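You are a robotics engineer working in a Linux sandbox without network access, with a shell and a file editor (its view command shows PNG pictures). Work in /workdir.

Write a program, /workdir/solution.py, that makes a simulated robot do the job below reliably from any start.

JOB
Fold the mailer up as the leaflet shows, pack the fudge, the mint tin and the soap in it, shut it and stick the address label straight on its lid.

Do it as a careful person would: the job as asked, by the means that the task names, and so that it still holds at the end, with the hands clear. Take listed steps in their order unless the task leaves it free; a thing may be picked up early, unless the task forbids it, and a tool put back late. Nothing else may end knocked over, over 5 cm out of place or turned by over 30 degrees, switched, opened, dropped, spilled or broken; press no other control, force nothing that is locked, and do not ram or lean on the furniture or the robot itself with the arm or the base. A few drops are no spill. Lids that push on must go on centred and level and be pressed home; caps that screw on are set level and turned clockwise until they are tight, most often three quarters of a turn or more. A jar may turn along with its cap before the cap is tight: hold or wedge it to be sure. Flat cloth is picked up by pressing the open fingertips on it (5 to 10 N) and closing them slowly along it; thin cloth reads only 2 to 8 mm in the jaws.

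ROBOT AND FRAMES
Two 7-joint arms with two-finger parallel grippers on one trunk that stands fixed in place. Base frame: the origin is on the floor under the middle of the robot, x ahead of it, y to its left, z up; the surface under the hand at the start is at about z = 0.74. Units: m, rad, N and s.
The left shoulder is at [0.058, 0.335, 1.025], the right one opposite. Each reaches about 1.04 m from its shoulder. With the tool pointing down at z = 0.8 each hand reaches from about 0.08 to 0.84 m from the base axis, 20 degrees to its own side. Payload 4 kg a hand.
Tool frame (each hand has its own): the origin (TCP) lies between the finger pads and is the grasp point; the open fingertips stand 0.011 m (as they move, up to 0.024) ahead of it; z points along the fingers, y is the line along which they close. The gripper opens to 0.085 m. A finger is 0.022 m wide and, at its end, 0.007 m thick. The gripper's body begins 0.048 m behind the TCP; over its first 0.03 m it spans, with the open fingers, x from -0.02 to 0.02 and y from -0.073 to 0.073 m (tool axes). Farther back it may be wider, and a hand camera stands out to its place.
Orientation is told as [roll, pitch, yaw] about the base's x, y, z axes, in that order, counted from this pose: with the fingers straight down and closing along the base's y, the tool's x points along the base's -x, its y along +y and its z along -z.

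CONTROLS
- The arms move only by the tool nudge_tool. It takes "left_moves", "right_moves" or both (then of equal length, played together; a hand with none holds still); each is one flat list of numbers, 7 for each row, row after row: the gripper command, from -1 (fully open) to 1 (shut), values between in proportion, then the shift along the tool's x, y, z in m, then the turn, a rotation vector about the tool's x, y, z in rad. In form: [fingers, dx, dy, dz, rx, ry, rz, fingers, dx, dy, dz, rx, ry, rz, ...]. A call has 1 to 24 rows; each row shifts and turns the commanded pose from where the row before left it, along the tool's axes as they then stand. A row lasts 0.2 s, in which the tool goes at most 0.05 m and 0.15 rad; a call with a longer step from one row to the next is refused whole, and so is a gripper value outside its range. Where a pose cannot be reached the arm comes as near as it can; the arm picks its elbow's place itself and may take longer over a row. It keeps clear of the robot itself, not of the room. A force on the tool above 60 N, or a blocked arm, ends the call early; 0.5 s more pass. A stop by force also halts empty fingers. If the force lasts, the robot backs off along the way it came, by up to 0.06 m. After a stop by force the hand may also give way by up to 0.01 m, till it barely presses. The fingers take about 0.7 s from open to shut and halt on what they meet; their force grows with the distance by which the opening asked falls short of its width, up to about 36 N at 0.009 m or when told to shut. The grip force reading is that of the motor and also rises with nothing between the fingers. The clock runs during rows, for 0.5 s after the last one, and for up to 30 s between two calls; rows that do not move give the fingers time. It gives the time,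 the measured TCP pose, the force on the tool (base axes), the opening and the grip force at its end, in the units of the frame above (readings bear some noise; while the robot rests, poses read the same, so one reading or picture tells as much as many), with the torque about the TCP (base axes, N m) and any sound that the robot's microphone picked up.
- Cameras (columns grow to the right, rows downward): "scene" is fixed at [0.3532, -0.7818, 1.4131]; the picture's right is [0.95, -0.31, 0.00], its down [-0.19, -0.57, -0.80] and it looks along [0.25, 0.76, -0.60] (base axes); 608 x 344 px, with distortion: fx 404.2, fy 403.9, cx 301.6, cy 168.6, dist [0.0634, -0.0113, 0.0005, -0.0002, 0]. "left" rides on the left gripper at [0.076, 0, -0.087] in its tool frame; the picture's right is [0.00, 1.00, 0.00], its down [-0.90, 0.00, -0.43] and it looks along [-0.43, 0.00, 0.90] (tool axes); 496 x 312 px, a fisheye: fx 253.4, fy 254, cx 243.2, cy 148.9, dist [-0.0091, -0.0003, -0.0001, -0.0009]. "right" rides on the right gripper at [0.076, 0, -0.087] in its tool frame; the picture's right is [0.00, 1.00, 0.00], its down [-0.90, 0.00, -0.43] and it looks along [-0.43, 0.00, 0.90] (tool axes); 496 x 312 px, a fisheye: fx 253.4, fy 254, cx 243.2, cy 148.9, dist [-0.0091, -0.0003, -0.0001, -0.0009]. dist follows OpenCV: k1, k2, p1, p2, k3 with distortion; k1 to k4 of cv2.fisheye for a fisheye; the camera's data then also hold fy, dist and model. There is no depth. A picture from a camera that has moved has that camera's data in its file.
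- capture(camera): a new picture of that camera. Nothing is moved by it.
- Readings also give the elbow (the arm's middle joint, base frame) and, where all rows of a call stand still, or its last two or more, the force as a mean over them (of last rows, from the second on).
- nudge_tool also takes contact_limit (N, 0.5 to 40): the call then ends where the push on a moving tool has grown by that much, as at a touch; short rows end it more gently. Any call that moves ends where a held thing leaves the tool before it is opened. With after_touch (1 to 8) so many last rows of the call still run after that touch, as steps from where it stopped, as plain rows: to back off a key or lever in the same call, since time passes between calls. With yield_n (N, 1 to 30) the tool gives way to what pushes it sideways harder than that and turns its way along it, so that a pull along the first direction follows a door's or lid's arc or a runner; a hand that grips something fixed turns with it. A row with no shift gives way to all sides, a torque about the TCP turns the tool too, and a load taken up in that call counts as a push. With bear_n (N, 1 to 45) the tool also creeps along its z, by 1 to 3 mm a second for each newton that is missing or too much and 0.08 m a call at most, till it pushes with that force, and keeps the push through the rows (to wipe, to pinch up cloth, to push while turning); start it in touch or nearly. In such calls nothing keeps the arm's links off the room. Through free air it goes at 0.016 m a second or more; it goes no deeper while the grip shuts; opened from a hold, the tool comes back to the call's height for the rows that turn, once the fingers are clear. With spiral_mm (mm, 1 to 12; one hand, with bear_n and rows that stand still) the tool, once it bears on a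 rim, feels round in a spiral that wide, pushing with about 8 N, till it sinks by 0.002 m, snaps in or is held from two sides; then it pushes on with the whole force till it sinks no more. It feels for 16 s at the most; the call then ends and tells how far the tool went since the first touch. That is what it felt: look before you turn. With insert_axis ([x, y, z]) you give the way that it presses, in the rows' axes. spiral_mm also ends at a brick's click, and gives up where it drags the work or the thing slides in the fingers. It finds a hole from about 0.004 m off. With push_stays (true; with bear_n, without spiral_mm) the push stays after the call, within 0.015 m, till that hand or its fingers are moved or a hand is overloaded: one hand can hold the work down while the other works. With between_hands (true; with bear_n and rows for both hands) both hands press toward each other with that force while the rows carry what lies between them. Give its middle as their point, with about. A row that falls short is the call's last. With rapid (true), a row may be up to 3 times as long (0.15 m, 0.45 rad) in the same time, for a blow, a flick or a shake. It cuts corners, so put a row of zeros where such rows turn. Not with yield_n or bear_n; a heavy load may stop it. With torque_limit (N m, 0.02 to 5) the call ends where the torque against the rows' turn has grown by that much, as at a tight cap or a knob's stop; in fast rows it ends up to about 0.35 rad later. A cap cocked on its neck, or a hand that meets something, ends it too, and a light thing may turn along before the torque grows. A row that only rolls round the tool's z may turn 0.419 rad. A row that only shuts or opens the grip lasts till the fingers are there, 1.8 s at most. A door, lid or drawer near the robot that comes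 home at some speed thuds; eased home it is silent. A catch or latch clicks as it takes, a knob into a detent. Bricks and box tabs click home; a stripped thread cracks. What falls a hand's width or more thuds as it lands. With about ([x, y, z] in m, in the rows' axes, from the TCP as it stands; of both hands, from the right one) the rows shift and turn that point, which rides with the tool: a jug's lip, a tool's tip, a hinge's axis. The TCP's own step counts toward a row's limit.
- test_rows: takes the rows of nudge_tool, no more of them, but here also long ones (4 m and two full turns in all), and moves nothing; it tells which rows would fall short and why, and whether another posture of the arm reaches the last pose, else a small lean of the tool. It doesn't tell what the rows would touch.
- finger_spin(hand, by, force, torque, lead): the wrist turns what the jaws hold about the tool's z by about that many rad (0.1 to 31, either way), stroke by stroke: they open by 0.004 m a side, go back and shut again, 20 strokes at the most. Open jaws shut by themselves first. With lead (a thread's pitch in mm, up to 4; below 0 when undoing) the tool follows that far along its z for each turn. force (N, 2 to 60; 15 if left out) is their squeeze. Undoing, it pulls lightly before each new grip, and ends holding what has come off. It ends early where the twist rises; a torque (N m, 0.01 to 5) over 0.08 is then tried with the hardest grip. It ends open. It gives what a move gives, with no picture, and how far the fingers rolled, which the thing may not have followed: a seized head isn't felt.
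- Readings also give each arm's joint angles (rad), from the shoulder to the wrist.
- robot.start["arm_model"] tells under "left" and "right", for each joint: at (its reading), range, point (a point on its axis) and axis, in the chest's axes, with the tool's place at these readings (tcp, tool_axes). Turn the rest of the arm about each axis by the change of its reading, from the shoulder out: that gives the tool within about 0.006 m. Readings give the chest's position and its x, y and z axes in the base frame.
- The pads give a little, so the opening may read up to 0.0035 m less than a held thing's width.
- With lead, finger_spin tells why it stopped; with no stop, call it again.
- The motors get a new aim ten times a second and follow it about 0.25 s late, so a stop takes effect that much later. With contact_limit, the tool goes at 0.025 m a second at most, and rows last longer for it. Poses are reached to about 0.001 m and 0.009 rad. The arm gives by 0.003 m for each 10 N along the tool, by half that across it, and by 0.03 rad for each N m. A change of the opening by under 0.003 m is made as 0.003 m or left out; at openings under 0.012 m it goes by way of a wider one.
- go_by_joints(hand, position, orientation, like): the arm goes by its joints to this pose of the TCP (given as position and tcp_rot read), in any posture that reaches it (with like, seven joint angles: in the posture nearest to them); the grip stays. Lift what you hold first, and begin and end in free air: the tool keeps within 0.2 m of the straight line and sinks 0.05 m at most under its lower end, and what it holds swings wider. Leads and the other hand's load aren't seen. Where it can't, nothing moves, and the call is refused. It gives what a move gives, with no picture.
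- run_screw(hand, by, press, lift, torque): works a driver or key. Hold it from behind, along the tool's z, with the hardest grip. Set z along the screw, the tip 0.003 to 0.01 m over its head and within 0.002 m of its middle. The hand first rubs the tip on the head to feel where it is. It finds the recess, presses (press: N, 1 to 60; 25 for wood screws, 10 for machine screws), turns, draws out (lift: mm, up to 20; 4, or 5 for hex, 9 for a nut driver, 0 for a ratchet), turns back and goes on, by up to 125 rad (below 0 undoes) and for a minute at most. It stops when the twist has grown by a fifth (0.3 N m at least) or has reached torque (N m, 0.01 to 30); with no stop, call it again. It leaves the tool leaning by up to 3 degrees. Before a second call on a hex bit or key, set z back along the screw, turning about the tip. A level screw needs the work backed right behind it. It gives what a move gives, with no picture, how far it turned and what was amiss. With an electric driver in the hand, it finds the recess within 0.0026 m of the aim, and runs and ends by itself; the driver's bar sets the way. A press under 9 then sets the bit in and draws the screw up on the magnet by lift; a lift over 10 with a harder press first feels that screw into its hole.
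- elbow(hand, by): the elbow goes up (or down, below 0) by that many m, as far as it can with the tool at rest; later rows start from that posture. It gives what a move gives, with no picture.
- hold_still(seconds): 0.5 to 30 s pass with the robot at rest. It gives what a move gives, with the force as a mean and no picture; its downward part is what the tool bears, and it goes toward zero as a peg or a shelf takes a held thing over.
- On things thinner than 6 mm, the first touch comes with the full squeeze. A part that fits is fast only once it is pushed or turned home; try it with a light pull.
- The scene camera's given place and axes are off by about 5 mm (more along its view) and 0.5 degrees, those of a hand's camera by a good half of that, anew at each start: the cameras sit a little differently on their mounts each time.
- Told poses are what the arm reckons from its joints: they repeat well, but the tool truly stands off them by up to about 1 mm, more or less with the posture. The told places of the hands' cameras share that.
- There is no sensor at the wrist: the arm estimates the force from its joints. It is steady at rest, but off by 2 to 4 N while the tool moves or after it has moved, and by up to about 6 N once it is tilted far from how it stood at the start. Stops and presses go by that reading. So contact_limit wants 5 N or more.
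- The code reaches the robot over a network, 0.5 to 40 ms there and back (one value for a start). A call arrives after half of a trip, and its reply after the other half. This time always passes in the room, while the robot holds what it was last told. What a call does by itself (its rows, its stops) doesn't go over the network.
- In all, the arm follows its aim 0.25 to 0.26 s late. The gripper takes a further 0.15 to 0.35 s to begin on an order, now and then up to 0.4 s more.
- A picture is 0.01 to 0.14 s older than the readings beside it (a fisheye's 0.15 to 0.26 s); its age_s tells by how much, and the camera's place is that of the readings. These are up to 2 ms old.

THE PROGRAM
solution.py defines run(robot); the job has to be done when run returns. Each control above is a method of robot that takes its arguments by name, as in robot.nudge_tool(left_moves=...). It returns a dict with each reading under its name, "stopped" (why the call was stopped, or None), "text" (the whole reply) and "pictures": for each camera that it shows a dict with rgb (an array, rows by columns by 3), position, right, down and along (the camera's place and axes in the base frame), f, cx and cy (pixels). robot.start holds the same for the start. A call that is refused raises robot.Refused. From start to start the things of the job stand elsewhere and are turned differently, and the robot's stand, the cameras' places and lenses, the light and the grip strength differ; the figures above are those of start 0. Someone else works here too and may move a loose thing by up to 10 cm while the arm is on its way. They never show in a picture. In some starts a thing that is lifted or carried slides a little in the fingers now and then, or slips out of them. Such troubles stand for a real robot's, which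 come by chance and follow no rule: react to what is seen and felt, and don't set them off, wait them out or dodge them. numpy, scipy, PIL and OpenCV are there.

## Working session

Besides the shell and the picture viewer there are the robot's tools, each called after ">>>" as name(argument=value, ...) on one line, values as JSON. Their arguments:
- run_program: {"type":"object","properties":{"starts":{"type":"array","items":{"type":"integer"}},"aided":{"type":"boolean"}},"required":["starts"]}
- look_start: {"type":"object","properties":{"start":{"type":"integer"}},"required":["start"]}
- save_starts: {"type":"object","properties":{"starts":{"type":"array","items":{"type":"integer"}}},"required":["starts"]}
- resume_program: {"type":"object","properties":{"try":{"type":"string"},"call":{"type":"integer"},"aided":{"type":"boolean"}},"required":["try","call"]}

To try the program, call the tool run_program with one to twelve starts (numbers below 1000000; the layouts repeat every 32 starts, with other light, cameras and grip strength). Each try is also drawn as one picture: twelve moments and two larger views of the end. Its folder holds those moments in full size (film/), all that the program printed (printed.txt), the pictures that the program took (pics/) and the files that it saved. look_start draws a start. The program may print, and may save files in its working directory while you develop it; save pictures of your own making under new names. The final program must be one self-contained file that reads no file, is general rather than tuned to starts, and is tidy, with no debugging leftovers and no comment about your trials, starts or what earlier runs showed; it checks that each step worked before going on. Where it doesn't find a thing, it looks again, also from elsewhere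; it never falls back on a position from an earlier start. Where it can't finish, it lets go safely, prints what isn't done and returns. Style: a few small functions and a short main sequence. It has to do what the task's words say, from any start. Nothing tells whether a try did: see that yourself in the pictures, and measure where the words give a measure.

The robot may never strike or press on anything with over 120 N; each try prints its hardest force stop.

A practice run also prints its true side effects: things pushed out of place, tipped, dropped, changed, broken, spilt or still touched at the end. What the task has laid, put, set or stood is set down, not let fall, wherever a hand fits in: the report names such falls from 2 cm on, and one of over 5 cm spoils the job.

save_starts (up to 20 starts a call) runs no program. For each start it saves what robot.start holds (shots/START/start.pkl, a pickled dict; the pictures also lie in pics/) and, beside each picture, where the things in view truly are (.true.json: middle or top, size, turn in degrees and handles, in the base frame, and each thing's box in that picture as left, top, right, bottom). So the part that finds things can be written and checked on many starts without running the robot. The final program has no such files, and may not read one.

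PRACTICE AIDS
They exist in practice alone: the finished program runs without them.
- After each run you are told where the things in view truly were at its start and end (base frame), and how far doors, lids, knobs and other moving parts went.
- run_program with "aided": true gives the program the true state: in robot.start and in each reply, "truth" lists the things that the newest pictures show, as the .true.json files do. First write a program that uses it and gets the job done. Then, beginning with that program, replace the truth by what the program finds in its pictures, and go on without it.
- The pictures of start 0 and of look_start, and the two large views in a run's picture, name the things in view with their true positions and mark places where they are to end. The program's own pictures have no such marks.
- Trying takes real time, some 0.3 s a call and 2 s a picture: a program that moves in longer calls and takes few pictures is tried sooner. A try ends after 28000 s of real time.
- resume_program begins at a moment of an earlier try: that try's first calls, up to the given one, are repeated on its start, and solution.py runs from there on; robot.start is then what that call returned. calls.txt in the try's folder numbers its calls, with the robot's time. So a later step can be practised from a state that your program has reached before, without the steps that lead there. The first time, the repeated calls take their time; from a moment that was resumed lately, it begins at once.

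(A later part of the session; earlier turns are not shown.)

>>> run_program(starts=[436,437,438,439,440,441,442,443,444,445,446,447])

```text
start 436: the program ran to its end; ended at 1031 s after 593 calls; force stops 0; side effects: none; picture: runs/135_start436/film.png
truly, at the start (base frame, m): mailer middle [0.602, 0.019, 0.741], turned -127.0 degrees; fudge middle [0.805, 0.319, 0.748], turned -144.0 degrees; mailer inside top [0.605, 0.017, 0.743], turned -127.0 degrees; mint tin middle [0.631, 0.282, 0.748], turned 61.0 degrees; soap middle [0.536, 0.377, 0.748], turned 87.0 degrees; address label middle [0.609, -0.344, 0.816], turned -88.0 degrees; mailer right wall top middle [0.5, -0.117, 0.741], turned to 0.0 degrees (shut 90.0, open 0.0); mailer right inner wall middle [0.477, -0.147, 0.741], turned to 0.0 degrees (shut 90.0, open 0.0); mailer right outer wall middle [0.522, -0.087, 0.741], turned to -0.0 degrees (shut 90.0, open 0.0); mailer right back ear middle [0.603, -0.133, 0.741], turned to 0.0 degrees (shut 90.0, open 0.0); mailer right front ear middle [0.456, -0.022, 0.741], turned to -0.0 degrees (shut 90.0, open 0.0); mailer right lid wing middle [0.683, -0.182, 0.741], turned to 0.0 degrees (shut 90.0, open 0.0); label feeder middle [0.642, -0.343, 0.777], turned -88.0 degrees; mailer back wall middle [0.677, -0.037, 0.741], turned to -0.0 degrees (shut 90.0, open 0.0); mailer left front ear middle [0.601, 0.172, 0.741], turned to -0.0 degrees (shut 90.0, open 0.0); mailer front wall middle [0.528, 0.075, 0.741], turned to 0.0 degrees (shut 90.0, open 0.0)
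truly, at the end (base frame, m): address label middle [0.532, 0.003, 0.81], turned -90.0 degrees
truly, parts that move: mailer right wall top turns from 90 (shut) to 0 (open) degrees: 0 at the start, 0 to 94.1 on the way, 90.3 at the end; mailer right inner wall turns from 90 (shut) to 0 (open) degrees: 0 at the start, 0 to 154.5 on the way, 89.1 at the end; mailer right outer wall turns from 90 (shut) to 0 (open) degrees: -0 at the start, -0 to 90.5 on the way, 89.6 at the end; mailer right back ear turns from 90 (shut) to 0 (open) degrees: 0 at the start, -5.5 to 151.3 on the way, 89.5 at the end; mailer right front ear turns from 90 (shut) to 0 (open) degrees: -0 at the start, -6.4 to 159.6 on the way, 89.6 at the end; mailer right lid wing turns from 90 (shut) to 0 (open) degrees: 0 at the start, 0 to 155.2 on the way, 91.7 at the end; mailer back wall turns from 90 (shut) to 0 (open) degrees: -0 at the start, -0 to 143.8 on the way, 90.8 at the end; mailer left front ear turns from 90 (shut) to 0 (open) degrees: -0 at the start, -18.1 to 157.9 on the way, 89.5 at the end

start 437: the program ran to its end; ended at 1018 s after 590 calls; force stops 0; side effects: none; picture: runs/135_start437/film.png
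truly, at the start (base frame, m): mailer middle [0.505, -0.048, 0.741], turned -54.0 degrees; fudge middle [0.374, 0.287, 0.748], turned 60.0 degrees; mailer inside top [0.509, -0.045, 0.743], turned -54.0 degrees; mint tin middle [0.698, 0.299, 0.748], turned -178.0 degrees; soap middle [0.53, 0.321, 0.748], turned -82.0 degrees; address label middle [0.548, -0.394, 0.816], turned -113.0 degrees; mailer front wall middle [0.43, -0.103, 0.741], turned to 0.0 degrees (shut 90.0, open 0.0); mailer right front ear middle [0.503, -0.2, 0.741], turned to -0.0 degrees (shut 90.0, open 0.0); mailer right outer wall middle [0.584, -0.155, 0.741], turned to -0.0 degrees (shut 90.0, open 0.0); mailer left lid wing middle [0.588, 0.153, 0.741], turned to 0.0 degrees (shut 90.0, open 0.0); mailer left back ear middle [0.508, 0.105, 0.741], turned to 0.0 degrees (shut 90.0, open 0.0); mailer left front ear middle [0.359, -0.004, 0.741], turned to -0.0 degrees (shut 90.0, open 0.0); mailer left inner wall middle [0.382, 0.12, 0.741], turned to 0.0 degrees (shut 90.0, open 0.0); mailer right wall top middle [0.607, -0.185, 0.741], turned to 0.0 degrees (shut 90.0, open 0.0); mailer left wall top middle [0.404, 0.09, 0.741], turned to 0.0 degrees (shut 90.0, open 0.0); mailer right inner wall middle [0.629, -0.215, 0.741], turned to 0.0 degrees (shut 90.0, open 0.0)
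truly, at the end (base frame, m): address label middle [0.532, 0.0, 0.81], turned -92.0 degrees
truly, parts that move: mailer front wall turns from 90 (shut) to 0 (open) degrees: 0 at the start, 0 to 143.8 on the way, 89.4 at the end; mailer right front ear turns from 90 (shut) to 0 (open) degrees: -0 at the start, -5.1 to 156.6 on the way, 89.7 at the end; mailer right outer wall turns from 90 (shut) to 0 (open) degrees: -0 at the start, -0 to 90.5 on the way, 89.6 at the end; mailer left lid wing turns from 90 (shut) to 0 (open) degrees: 0 at the start, 0 to 160.4 on the way, 89.2 at the end; mailer left back ear turns from 90 (shut) to 0 (open) degrees: 0 at the start, -17.6 to 150.7 on the way, 89.5 at the end; mailer left front ear turns from 90 (shut) to 0 (open) degrees: -0 at the start, -17.7 to 156.7 on the way, 89.5 at the end; mailer left inner wall turns from 90 (shut) to 0 (open) degrees: 0 at the start, 0 to 154.6 on the way, 94 at the end; mailer right wall top turns from 90 (shut) to 0 (open) degrees: 0 at the start, 0 to 94 on the way, 90.7 at the end

start 438: the program ran to its end; ended at 994 s after 556 calls; force stops 0; side effects: none; picture: runs/135_start438/film.png
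truly, at the start (base frame, m): mailer middle [0.519, -0.096, 0.741], turned -101.0 degrees; fudge middle [0.762, 0.332, 0.748], turned 163.0 degrees; mailer inside top [0.523, -0.097, 0.743], turned -101.0 degrees; mint tin middle [0.61, 0.315, 0.748], turned 33.0 degrees; soap middle [0.802, 0.154, 0.748], turned 66.0 degrees; address label middle [0.694, -0.358, 0.816], turned -111.0 degrees; mailer left inner wall middle [0.56, 0.108, 0.741], turned to 0.0 degrees (shut 90.0, open 0.0); mailer left wall top middle [0.553, 0.071, 0.741], turned to 0.0 degrees (shut 90.0, open 0.0); mailer right front ear middle [0.405, -0.197, 0.741], turned to -0.0 degrees (shut 90.0, open 0.0); mailer left outer wall middle [0.545, 0.034, 0.741], turned to -0.0 degrees (shut 90.0, open 0.0); mailer left front ear middle [0.453, 0.041, 0.741], turned to -0.0 degrees (shut 90.0, open 0.0); mailer right outer wall middle [0.493, -0.227, 0.741], turned to -0.0 degrees (shut 90.0, open 0.0); mailer front wall middle [0.428, -0.078, 0.741], turned to 0.0 degrees (shut 90.0, open 0.0); mailer right wall top middle [0.486, -0.264, 0.741], turned to 0.0 degrees (shut 90.0, open 0.0); mailer right inner wall middle [0.478, -0.3, 0.741], turned to 0.0 degrees (shut 90.0, open 0.0); mailer left back ear middle [0.633, 0.005, 0.741], turned to 0.0 degrees (shut 90.0, open 0.0)
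truly, at the end (base frame, m): address label middle [0.536, 0.002, 0.81], turned -92.0 degrees
truly, parts that move: mailer left inner wall turns from 90 (shut) to 0 (open) degrees: 0 at the start, -0.1 to 154.3 on the way, 89.7 at the end; mailer left wall top turns from 90 (shut) to 0 (open) degrees: 0 at the start, 0 to 94 on the way, 89.7 at the end; mailer right front ear turns from 90 (shut) to 0 (open) degrees: -0 at the start, -1.1 to 156.2 on the way, 89.7 at the end; mailer left outer wall turns from 90 (shut) to 0 (open) degrees: -0 at the start, -0 to 90.5 on the way, 89.6 at the end; mailer left front ear turns from 90 (shut) to 0 (open) degrees: -0 at the start, -17.1 to 154.9 on the way, 89.5 at the end; mailer right outer wall turns from 90 (shut) to 0 (open) degrees: -0 at the start, -0 to 90.5 on the way, 89.6 at the end; mailer front wall turns from 90 (shut) to 0 (open) degrees: 0 at the start, 0 to 143.2 on the way, 89.4 at the end; mailer right wall top turns from 90 (shut) to 0 (open) degrees: 0 at the start, 0 to 94 on the way, 90.4 at the end

start 439: the program ran to its end; ended at 1089 s after 626 calls; force stops 0; side effects: none; picture: runs/135_start439/film.png
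truly, at the start (base frame, m): mailer middle [0.607, -0.022, 0.741], turned 56.0 degrees; fudge middle [0.747, 0.353, 0.748], turned -156.0 degrees; mailer inside top [0.603, -0.019, 0.743], turned 56.0 degrees; mint tin middle [0.533, 0.402, 0.748], turned -68.0 degrees; soap middle [0.448, 0.457, 0.748], turned -89.0 degrees; address label middle [0.523, -0.341, 0.816], turned -119.0 degrees; mailer left wall top middle [0.511, -0.163, 0.741], turned to 0.0 degrees (shut 90.0, open 0.0); mailer left outer wall middle [0.532, -0.132, 0.741], turned to -0.0 degrees (shut 90.0, open 0.0); mailer left inner wall middle [0.49, -0.194, 0.741], turned to 0.0 degrees (shut 90.0, open 0.0); mailer left front ear middle [0.615, -0.174, 0.741], turned to -0.0 degrees (shut 90.0, open 0.0); mailer left back ear middle [0.462, -0.071, 0.741], turned to 0.0 degrees (shut 90.0, open 0.0); label feeder middle [0.551, -0.357, 0.777], turned -119.0 degrees; mailer front wall middle [0.684, -0.074, 0.741], turned to 0.0 degrees (shut 90.0, open 0.0); mailer back wall middle [0.529, 0.031, 0.741], turned to -0.0 degrees (shut 90.0, open 0.0); mailer right lid wing middle [0.516, 0.176, 0.741], turned to 0.0 degrees (shut 90.0, open 0.0); mailer left lid wing middle [0.39, -0.011, 0.741], turned to 0.0 degrees (shut 90.0, open 0.0)
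truly, at the end (base frame, m): address label middle [0.532, 0.004, 0.81], turned -91.0 degrees
truly, parts that move: mailer left wall top turns from 90 (shut) to 0 (open) degrees: 0 at the start, 0 to 90.6 on the way, 85.3 at the end; mailer left outer wall turns from 90 (shut) to 0 (open) degrees: -0 at the start, -0 to 90.5 on the way, 89.6 at the end; mailer left inner wall turns from 90 (shut) to 0 (open) degrees: 0 at the start, 0 to 154.6 on the way, 94 at the end; mailer left front ear turns from 90 (shut) to 0 (open) degrees: -0 at the start, -18.7 to 157.1 on the way, 89.5 at the end; mailer left back ear turns from 90 (shut) to 0 (open) degrees: 0 at the start, -17.2 to 153.1 on the way, 89.5 at the end; mailer front wall turns from 90 (shut) to 0 (open) degrees: 0 at the start, 0 to 144.3 on the way, 89.4 at the end; mailer back wall turns from 90 (shut) to 0 (open) degrees: -0 at the start, -0.1 to 143.5 on the way, 90.8 at the end; mailer right lid wing turns from 90 (shut) to 0 (open) degrees: 0 at the start, 0 to 156.7 on the way, 92.9 at the end

start 440: the program ran to its end; ended at 1077 s after 612 calls; force stops 0; side effects: none; picture: runs/135_start440/film.png
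truly, at the start (base frame, m): mailer middle [0.644, 0.153, 0.741], turned 153.0 degrees; fudge middle [0.644, 0.436, 0.748], turned 161.0 degrees; mailer inside top [0.642, 0.149, 0.743], turned 153.0 degrees; mint tin middle [0.411, 0.462, 0.748], turned 83.0 degrees; soap middle [0.47, 0.358, 0.748], turned 134.0 degrees; address label middle [0.429, -0.294, 0.816], turned -115.0 degrees; mailer right lid wing middle [0.459, 0.04, 0.741], turned to 0.0 degrees (shut 90.0, open 0.0); mailer tuck flap middle [0.519, -0.09, 0.741], turned to -0.0 degrees (shut 90.0, open 0.0); mailer right back ear middle [0.494, 0.127, 0.741], turned to 0.0 degrees (shut 90.0, open 0.0); mailer lid middle [0.559, -0.012, 0.741], turned to -0.0 degrees (shut 90.0, open 0.0); mailer back wall middle [0.601, 0.07, 0.741], turned to -0.0 degrees (shut 90.0, open 0.0); mailer right wall top middle [0.492, 0.231, 0.741], turned to 0.0 degrees (shut 90.0, open 0.0); mailer right outer wall middle [0.526, 0.214, 0.741], turned to -0.0 degrees (shut 90.0, open 0.0); mailer right inner wall middle [0.459, 0.248, 0.741], turned to 0.0 degrees (shut 90.0, open 0.0); mailer right front ear middle [0.579, 0.29, 0.741], turned to -0.0 degrees (shut 90.0, open 0.0); mailer left lid wing middle [0.659, -0.064, 0.741], turned to 0.0 degrees (shut 90.0, open 0.0)
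truly, at the end (base frame, m): address label middle [0.533, 0.005, 0.81], turned -92.0 degrees; label feeder middle [0.459, -0.308, 0.777], turned -115.0 degrees
truly, parts that move: mailer right lid wing turns from 90 (shut) to 0 (open) degrees: 0 at the start, 0 to 157.6 on the way, 92.7 at the end; mailer tuck flap turns from 90 (shut) to 0 (open) degrees: -0 at the start, -0.3 to 127.6 on the way, 88.1 at the end; mailer right back ear turns from 90 (shut) to 0 (open) degrees: 0 at the start, -4.7 to 151 on the way, 89.5 at the end; mailer lid turns from 90 (shut) to 0 (open) degrees: -0 at the start, -3.8 to 91.5 on the way, 91.5 at the end; mailer back wall turns from 90 (shut) to 0 (open) degrees: -0 at the start, -0 to 143.4 on the way, 90.8 at the end; mailer right wall top turns from 90 (shut) to 0 (open) degrees: 0 at the start, 0 to 94 on the way, 89.7 at the end; mailer right outer wall turns from 90 (shut) to 0 (open) degrees: -0 at the start, -0 to 90.5 on the way, 89.6 at the end; mailer right inner wall turns from 90 (shut) to 0 (open) degrees: 0 at the start, 0 to 154.6 on the way, 89.7 at the end

start 441: the program ran to its end; ended at 1055 s after 580 calls; force stops 0; side effects: none; picture: runs/135_start441/film.png
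truly, at the start (base frame, m): mailer middle [0.53, 0.167, 0.741], turned -140.0 degrees; fudge middle [0.514, 0.49, 0.748], turned -5.0 degrees; mailer inside top [0.532, 0.164, 0.743], turned -140.0 degrees; mint tin middle [0.672, 0.433, 0.748], turned -62.0 degrees; soap middle [0.423, 0.365, 0.748], turned -6.0 degrees; address label middle [0.577, -0.295, 0.816], turned -80.0 degrees; mailer right inner wall middle [0.37, 0.033, 0.741], turned to 0.0 degrees (shut 90.0, open 0.0); mailer right wall top middle [0.399, 0.057, 0.741], turned to -0.0 degrees (shut 90.0, open 0.0); mailer right outer wall middle [0.428, 0.081, 0.741], turned to -0.0 degrees (shut 90.0, open 0.0); mailer right back ear middle [0.496, 0.018, 0.741], turned to 0.0 degrees (shut 90.0, open 0.0); mailer left front ear middle [0.563, 0.315, 0.741], turned to -0.0 degrees (shut 90.0, open 0.0); mailer right front ear middle [0.377, 0.159, 0.741], turned to -0.0 degrees (shut 90.0, open 0.0); mailer right lid wing middle [0.563, -0.048, 0.741], turned to 0.0 degrees (shut 90.0, open 0.0); mailer front wall middle [0.469, 0.238, 0.741], turned to 0.0 degrees (shut 90.0, open 0.0); mailer back wall middle [0.59, 0.095, 0.741], turned to -0.0 degrees (shut 90.0, open 0.0); mailer left inner wall middle [0.689, 0.301, 0.741], turned to 0.0 degrees (shut 90.0, open 0.0)
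truly, at the end (base frame, m): address label middle [0.535, 0.001, 0.81], turned -90.0 degrees
truly, parts that move: mailer right inner wall turns from 90 (shut) to 0 (open) degrees: 0 at the start, -0.1 to 154.6 on the way, 88.3 at the end; mailer right wall top turns from 90 (shut) to 0 (open) degrees: -0 at the start, -0 to 94 on the way, 91.1 at the end; mailer right outer wall turns from 90 (shut) to 0 (open) degrees: -0 at the start, -0 to 90.5 on the way, 89.6 at the end; mailer right back ear turns from 90 (shut) to 0 (open) degrees: 0 at the start, -5.5 to 149.9 on the way, 89.5 at the end; mailer left front ear turns from 90 (shut) to 0 (open) degrees: -0 at the start, -17 to 157.6 on the way, 89.5 at the end; mailer right front ear turns from 90 (shut) to 0 (open) degrees: -0 at the start, -5 to 156.9 on the way, 89.7 at the end; mailer right lid wing turns from 90 (shut) to 0 (open) degrees: 0 at the start, 0 to 152.7 on the way, 89.9 at the end; mailer front wall turns from 90 (shut) to 0 (open) degrees: 0 at the start, 0 to 143.8 on the way, 89.4 at the end

start 442: the program ran to its end; ended at 1082 s after 624 calls; force stops 0; side effects: none; picture: runs/135_start442/film.png
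truly, at the start (base frame, m): mailer middle [0.606, -0.095, 0.741], turned 7.0 degrees; fudge middle [0.677, 0.324, 0.748], turned 30.0 degrees; mailer inside top [0.605, -0.091, 0.743], turned 7.0 degrees; mint tin middle [0.521, 0.367, 0.748], turned -12.0 degrees; soap middle [0.447, 0.269, 0.748], turned -15.0 degrees; address label middle [0.592, -0.445, 0.816], turned -63.0 degrees; mailer tuck flap middle [0.572, 0.176, 0.741], turned to -0.0 degrees (shut 90.0, open 0.0); mailer left lid wing middle [0.471, 0.075, 0.741], turned to 0.0 degrees (shut 90.0, open 0.0); mailer lid middle [0.583, 0.089, 0.741], turned to -0.0 degrees (shut 90.0, open 0.0); mailer left wall top middle [0.436, -0.116, 0.741], turned to 0.0 degrees (shut 90.0, open 0.0); mailer left inner wall middle [0.399, -0.121, 0.741], turned to 0.0 degrees (shut 90.0, open 0.0); mailer left outer wall middle [0.474, -0.112, 0.741], turned to -0.0 degrees (shut 90.0, open 0.0); mailer right lid wing middle [0.695, 0.103, 0.741], turned to 0.0 degrees (shut 90.0, open 0.0); mailer left front ear middle [0.497, -0.202, 0.741], turned to -0.0 degrees (shut 90.0, open 0.0); mailer left back ear middle [0.474, -0.019, 0.741], turned to 0.0 degrees (shut 90.0, open 0.0); mailer back wall middle [0.594, -0.002, 0.741], turned to -0.0 degrees (shut 90.0, open 0.0)
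truly, at the end (base frame, m): address label middle [0.535, 0.001, 0.81], turned -92.0 degrees
truly, parts that move: mailer tuck flap turns from 90 (shut) to 0 (open) degrees: -0 at the start, -0 to 127.5 on the way, 88.1 at the end; mailer left lid wing turns from 90 (shut) to 0 (open) degrees: 0 at the start, 0 to 160.7 on the way, 89.2 at the end; mailer lid turns from 90 (shut) to 0 (open) degrees: -0 at the start, -3.6 to 91.5 on the way, 91.5 at the end; mailer left wall top turns from 90 (shut) to 0 (open) degrees: 0 at the start, 0 to 94 on the way, 89.4 at the end; mailer left inner wall turns from 90 (shut) to 0 (open) degrees: 0 at the start, 0 to 154.5 on the way, 90 at the end; mailer left outer wall turns from 90 (shut) to 0 (open) degrees: -0 at the start, -0 to 90.5 on the way, 89.6 at the end; mailer right lid wing turns from 90 (shut) to 0 (open) degrees: 0 at the start, 0 to 156.8 on the way, 92.1 at the end; mailer left front ear turns from 90 (shut) to 0 (open) degrees: -0 at the start, -17.1 to 157.8 on the way, 89.5 at the end

start 443: the program ran to its end; ended at 986 s after 541 calls; force stops 0; side effects: none; picture: runs/135_start443/film.png
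truly, at the start (base frame, m): mailer middle [0.471, 0.101, 0.741], turned -88.0 degrees; fudge middle [0.661, 0.299, 0.748], turned -17.0 degrees; mailer inside top [0.475, 0.101, 0.743], turned -88.0 degrees; mint tin middle [0.513, 0.459, 0.748], turned -68.0 degrees; soap middle [0.376, 0.459, 0.748], turned -82.0 degrees; address label middle [0.487, -0.3, 0.816], turned -119.0 degrees; mailer right front ear middle [0.383, -0.024, 0.741], turned to -0.0 degrees (shut 90.0, open 0.0); mailer right outer wall middle [0.475, -0.032, 0.741], turned to -0.0 degrees (shut 90.0, open 0.0); mailer right wall top middle [0.477, -0.07, 0.741], turned to 0.0 degrees (shut 90.0, open 0.0); mailer front wall middle [0.378, 0.097, 0.741], turned to 0.0 degrees (shut 90.0, open 0.0); mailer right inner wall middle [0.478, -0.107, 0.741], turned to 0.0 degrees (shut 90.0, open 0.0); mailer right back ear middle [0.567, -0.018, 0.741], turned to 0.0 degrees (shut 90.0, open 0.0); mailer left inner wall middle [0.464, 0.309, 0.741], turned to 0.0 degrees (shut 90.0, open 0.0); mailer back wall middle [0.564, 0.104, 0.741], turned to -0.0 degrees (shut 90.0, open 0.0); mailer left front ear middle [0.375, 0.219, 0.741], turned to -0.0 degrees (shut 90.0, open 0.0); mailer left wall top middle [0.465, 0.271, 0.741], turned to 0.0 degrees (shut 90.0, open 0.0)
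truly, at the end (base frame, m): address label middle [0.53, 0.0, 0.81], turned -92.0 degrees
truly, parts that move: mailer right front ear turns from 90 (shut) to 0 (open) degrees: -0 at the start, -6.1 to 156.5 on the way, 89.8 at the end; mailer right outer wall turns from 90 (shut) to 0 (open) degrees: -0 at the start, -0 to 90.5 on the way, 89.6 at the end; mailer right wall top turns from 90 (shut) to 0 (open) degrees: 0 at the start, 0 to 94 on the way, 90.4 at the end; mailer front wall turns from 90 (shut) to 0 (open) degrees: 0 at the start, 0 to 144.2 on the way, 89.4 at the end; mailer right inner wall turns from 90 (shut) to 0 (open) degrees: 0 at the start, 0 to 154.5 on the way, 89 at the end; mailer right back ear turns from 90 (shut) to 0 (open) degrees: 0 at the start, -6.5 to 152.5 on the way, 89.5 at the end; mailer left inner wall turns from 90 (shut) to 0 (open) degrees: 0 at the start, 0 to 154.5 on the way, 94.1 at the end; mailer back wall turns from 90 (shut) to 0 (open) degrees: -0 at the start, -0 to 144.1 on the way, 90.8 at the end

start 444: the program ran to its end; ended at 1021 s after 576 calls; force stops 0; side effects: none; picture: runs/135_start444/film.png
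truly, at the start (base frame, m): mailer middle [0.549, -0.076, 0.741], turned -91.0 degrees; fudge middle [0.7, 0.194, 0.748], turned -53.0 degrees; mailer inside top [0.553, -0.076, 0.743], turned -91.0 degrees; mint tin middle [0.514, 0.283, 0.748], turned 151.0 degrees; soap middle [0.485, 0.404, 0.748], turned 100.0 degrees; address label middle [0.487, -0.401, 0.816], turned -122.0 degrees; mailer right front ear middle [0.454, -0.195, 0.741], turned to -0.0 degrees (shut 90.0, open 0.0); mailer front wall middle [0.456, -0.074, 0.741], turned to 0.0 degrees (shut 90.0, open 0.0); mailer right outer wall middle [0.546, -0.209, 0.741], turned to -0.0 degrees (shut 90.0, open 0.0); mailer left front ear middle [0.46, 0.048, 0.741], turned to -0.0 degrees (shut 90.0, open 0.0); mailer left inner wall middle [0.554, 0.132, 0.741], turned to 0.0 degrees (shut 90.0, open 0.0); mailer right wall top middle [0.545, -0.246, 0.741], turned to 0.0 degrees (shut 90.0, open 0.0); mailer left wall top middle [0.553, 0.095, 0.741], turned to 0.0 degrees (shut 90.0, open 0.0); mailer right inner wall middle [0.545, -0.284, 0.741], turned to 0.0 degrees (shut 90.0, open 0.0); mailer left outer wall middle [0.552, 0.057, 0.741], turned to -0.0 degrees (shut 90.0, open 0.0); mailer right back ear middle [0.639, -0.199, 0.741], turned to 0.0 degrees (shut 90.0, open 0.0)
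truly, at the end (base frame, m): address label middle [0.535, 0.006, 0.81], turned -91.0 degrees
truly, parts that move: mailer right front ear turns from 90 (shut) to 0 (open) degrees: -0 at the start, -1.1 to 158.1 on the way, 89.8 at the end; mailer front wall turns from 90 (shut) to 0 (open) degrees: 0 at the start, 0 to 143.2 on the way, 89.4 at the end; mailer right outer wall turns from 90 (shut) to 0 (open) degrees: -0 at the start, -0 to 90.5 on the way, 89.6 at the end; mailer left front ear turns from 90 (shut) to 0 (open) degrees: -0 at the start, -17.2 to 155.3 on the way, 89.5 at the end; mailer left inner wall turns from 90 (shut) to 0 (open) degrees: 0 at the start, 0 to 154.5 on the way, 89.8 at the end; mailer right wall top turns from 90 (shut) to 0 (open) degrees: 0 at the start, 0 to 94 on the way, 89.8 at the end; mailer left wall top turns from 90 (shut) to 0 (open) degrees: 0 at the start, 0 to 94 on the way, 89.6 at the end; mailer right inner wall turns from 90 (shut) to 0 (open) degrees: 0 at the start, -0.1 to 154.6 on the way, 89.6 at the end

start 445: the program ran to its end; ended at 1080 s after 608 calls; force stops 0; side effects: none; picture: runs/135_start445/film.png
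truly, at the start (base frame, m): mailer middle [0.521, 0.125, 0.741], turned -160.0 degrees; fudge middle [0.665, 0.348, 0.748], turned -90.0 degrees; mailer inside top [0.523, 0.121, 0.743], turned -160.0 degrees; mint tin middle [0.502, 0.395, 0.748], turned 24.0 degrees; soap middle [0.618, 0.467, 0.748], turned 88.0 degrees; address label middle [0.53, -0.286, 0.816], turned -53.0 degrees; mailer right back ear middle [0.438, -0.003, 0.741], turned to 0.0 degrees (shut 90.0, open 0.0); mailer right inner wall middle [0.325, 0.054, 0.741], turned to -0.0 degrees (shut 90.0, open 0.0); mailer right wall top middle [0.36, 0.067, 0.741], turned to -0.0 degrees (shut 90.0, open 0.0); mailer right outer wall middle [0.396, 0.08, 0.741], turned to -0.0 degrees (shut 90.0, open 0.0); mailer right lid wing middle [0.478, -0.088, 0.741], turned to 0.0 degrees (shut 90.0, open 0.0); mailer front wall middle [0.489, 0.213, 0.741], turned to 0.0 degrees (shut 90.0, open 0.0); mailer back wall middle [0.553, 0.037, 0.741], turned to -0.0 degrees (shut 90.0, open 0.0); mailer left front ear middle [0.604, 0.253, 0.741], turned to -0.0 degrees (shut 90.0, open 0.0); mailer right front ear middle [0.376, 0.17, 0.741], turned to -0.0 degrees (shut 90.0, open 0.0); mailer lid middle [0.584, -0.049, 0.741], turned to -0.0 degrees (shut 90.0, open 0.0)
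truly, at the end (base frame, m): address label middle [0.531, 0.0, 0.81], turned -91.0 degrees
truly, parts that move: mailer right back ear turns from 90 (shut) to 0 (open) degrees: 0 at the start, -5 to 150.7 on the way, 89.5 at the end; mailer right inner wall turns from 90 (shut) to 0 (open) degrees: -0 at the start, -0.1 to 154.6 on the way, 89.2 at the end; mailer right wall top turns from 90 (shut) to 0 (open) degrees: -0 at the start, -0 to 94 on the way, 90.2 at the end; mailer right outer wall turns from 90 (shut) to 0 (open) degrees: -0 at the start, -0 to 90.5 on the way, 89.6 at the end; mailer right lid wing turns from 90 (shut) to 0 (open) degrees: 0 at the start, 0 to 158.9 on the way, 94 at the end; mailer front wall turns from 90 (shut) to 0 (open) degrees: 0 at the start, -0.1 to 143.4 on the way, 89.3 at the end; mailer back wall turns from 90 (shut) to 0 (open) degrees: -0 at the start, -0 to 143.5 on the way, 90.8 at the end; mailer left front ear turns from 90 (shut) to 0 (open) degrees: -0 at the start, -16.8 to 155.2 on the way, 89.5 at the end

start 446: the program ran to its end; ended at 1009 s after 567 calls; force stops 0; side effects: none; picture: runs/135_start446/film.png
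truly, at the start (base frame, m): mailer middle [0.546, -0.054, 0.741], turned -82.0 degrees; fudge middle [0.715, 0.186, 0.748], turned -125.0 degrees; mailer inside top [0.55, -0.054, 0.743], turned -82.0 degrees; mint tin middle [0.699, 0.369, 0.748], turned -17.0 degrees; soap middle [0.481, 0.318, 0.748], turned 30.0 degrees; address label middle [0.62, -0.409, 0.816], turned -102.0 degrees; mailer right front ear middle [0.472, -0.188, 0.741], turned to -0.0 degrees (shut 90.0, open 0.0); mailer right outer wall middle [0.565, -0.186, 0.741], turned to -0.0 degrees (shut 90.0, open 0.0); mailer right wall top middle [0.571, -0.224, 0.741], turned to 0.0 degrees (shut 90.0, open 0.0); mailer right inner wall middle [0.576, -0.26, 0.741], turned to 0.0 degrees (shut 90.0, open 0.0); mailer front wall middle [0.454, -0.068, 0.741], turned to 0.0 degrees (shut 90.0, open 0.0); mailer right back ear middle [0.655, -0.161, 0.741], turned to 0.0 degrees (shut 90.0, open 0.0); mailer left inner wall middle [0.517, 0.152, 0.741], turned to 0.0 degrees (shut 90.0, open 0.0); mailer left wall top middle [0.522, 0.115, 0.741], turned to 0.0 degrees (shut 90.0, open 0.0); mailer back wall middle [0.639, -0.041, 0.741], turned to -0.0 degrees (shut 90.0, open 0.0); mailer left outer wall middle [0.527, 0.077, 0.741], turned to -0.0 degrees (shut 90.0, open 0.0)
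truly, at the end (base frame, m): address label middle [0.535, 0.005, 0.81], turned -92.0 degrees
truly, parts that move: mailer right front ear turns from 90 (shut) to 0 (open) degrees: -0 at the start, -4.5 to 157.3 on the way, 89.7 at the end; mailer right outer wall turns from 90 (shut) to 0 (open) degrees: -0 at the start, -0 to 90.5 on the way, 89.6 at the end; mailer right wall top turns from 90 (shut) to 0 (open) degrees: 0 at the start, 0 to 94 on the way, 89.9 at the end; mailer right inner wall turns from 90 (shut) to 0 (open) degrees: 0 at the start, -0.1 to 154.6 on the way, 89.5 at the end; mailer front wall turns from 90 (shut) to 0 (open) degrees: 0 at the start, 0 to 143.6 on the way, 89.4 at the end; mailer right back ear turns from 90 (shut) to 0 (open) degrees: 0 at the start, -5.1 to 152.4 on the way, 89.5 at the end; mailer left inner wall turns from 90 (shut) to 0 (open) degrees: 0 at the start, 0 to 154.4 on the way, 90.2 at the end; mailer left wall top turns from 90 (shut) to 0 (open) degrees: 0 at the start, 0 to 94 on the way, 89.2 at the end

start 447: the program ran to its end; ended at 1037 s after 573 calls; force stops 0; side effects: none; picture: runs/135_start447/film.png
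truly, at the start (base frame, m): mailer middle [0.521, 0.024, 0.741], turned -84.0 degrees; fudge middle [0.61, 0.47, 0.748], turned -145.0 degrees; mailer inside top [0.525, 0.024, 0.743], turned -84.0 degrees; mint tin middle [0.766, 0.346, 0.748], turned -19.0 degrees; soap middle [0.628, 0.313, 0.748], turned -59.0 degrees; address label middle [0.651, -0.248, 0.816], turned -116.0 degrees; mailer right outer wall middle [0.535, -0.108, 0.741], turned to -0.0 degrees (shut 90.0, open 0.0); mailer right wall top middle [0.539, -0.146, 0.741], turned to 0.0 degrees (shut 90.0, open 0.0); mailer right inner wall middle [0.543, -0.183, 0.741], turned to 0.0 degrees (shut 90.0, open 0.0); mailer right front ear middle [0.442, -0.106, 0.741], turned to -0.0 degrees (shut 90.0, open 0.0); mailer right back ear middle [0.626, -0.087, 0.741], turned to 0.0 degrees (shut 90.0, open 0.0); mailer front wall middle [0.429, 0.014, 0.741], turned to 0.0 degrees (shut 90.0, open 0.0); mailer back wall middle [0.615, 0.034, 0.741], turned to -0.0 degrees (shut 90.0, open 0.0); label feeder middle [0.681, -0.263, 0.777], turned -116.0 degrees; mailer right lid wing middle [0.718, -0.069, 0.741], turned to 0.0 degrees (shut 90.0, open 0.0); mailer left inner wall middle [0.5, 0.231, 0.741], turned to 0.0 degrees (shut 90.0, open 0.0)
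truly, at the end (base frame, m): address label middle [0.533, 0.001, 0.81], turned -91.0 degrees
truly, parts that move: mailer right outer wall turns from 90 (shut) to 0 (open) degrees: -0 at the start, -0 to 90.5 on the way, 89.6 at the end; mailer right wall top turns from 90 (shut) to 0 (open) degrees: 0 at the start, 0 to 94 on the way, 90.4 at the end; mailer right inner wall turns from 90 (shut) to 0 (open) degrees: 0 at the start, -0.1 to 154.6 on the way, 89 at the end; mailer right front ear turns from 90 (shut) to 0 (open) degrees: -0 at the start, -5.1 to 157.1 on the way, 89.6 at the end; mailer right back ear turns from 90 (shut) to 0 (open) degrees: 0 at the start, -6 to 151.8 on the way, 89.5 at the end; mailer front wall turns from 90 (shut) to 0 (open) degrees: 0 at the start, 0 to 143.8 on the way, 89.4 at the end; mailer back wall turns from 90 (shut) to 0 (open) degrees: -0 at the start, -0 to 143.8 on the way, 90.8 at the end; mailer right lid wing turns from 90 (shut) to 0 (open) degrees: 0 at the start, 0 to 154.5 on the way, 91.6 at the end
```

```bash
cd /workdir; for d in runs/135_*; do echo $d $(cat $d/printed.txt | head -3) $(grep -c -i "left the tool\|leaves\|thud" $d/calls.txt); done; cat ends.py; python3 ends.py 135; head -5 runs/135_start436/calls.txt | cut -c1-300; ls runs/135_start436 runs/135_start436/film
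```

```text
runs/135_start436 0
runs/135_start437 0
runs/135_start438 0
runs/135_start439 0
runs/135_start440 0
runs/135_start441 0
runs/135_start442 0
runs/135_start443 0
runs/135_start444 0
runs/135_start445 0
runs/135_start446 0
runs/135_start447 0
import sys,glob,cv2,numpy as np
I=[]
for d in sorted(glob.glob(f'runs/{sys.argv[1]}_*')):
    f=sorted(glob.glob(d+'/pics/*.png'))[-1]
    I.append(cv2.putText(cv2.resize(cv2.imread(f),(496,312)),d.split('start')[1],(3,20),0,.7,(0,0,255),2))
while len(I)%3: I.append(I[0]*0)
cv2.imwrite('v/ends.png',np.vstack([np.hstack(I[i:i+3]) for i in range(0,len(I),3)]))
1 16.5 s go_by_joints
2 17.5 s hold_still
3 19.6 s nudge_tool
4 20.5 s nudge_tool
5 21.5 s hold_still
runs/135_start436:
calls.txt
film
film.png
pics
printed.txt
solution.py

runs/135_start436/film:
00_0s.png
01_50s.png
02_86s.png
03_123s.png
04_179s.png
05_254s.png
06_314s.png
07_451s.png
08_624s.png
09_775s.png
10_916s.png
11_1031s.png
```

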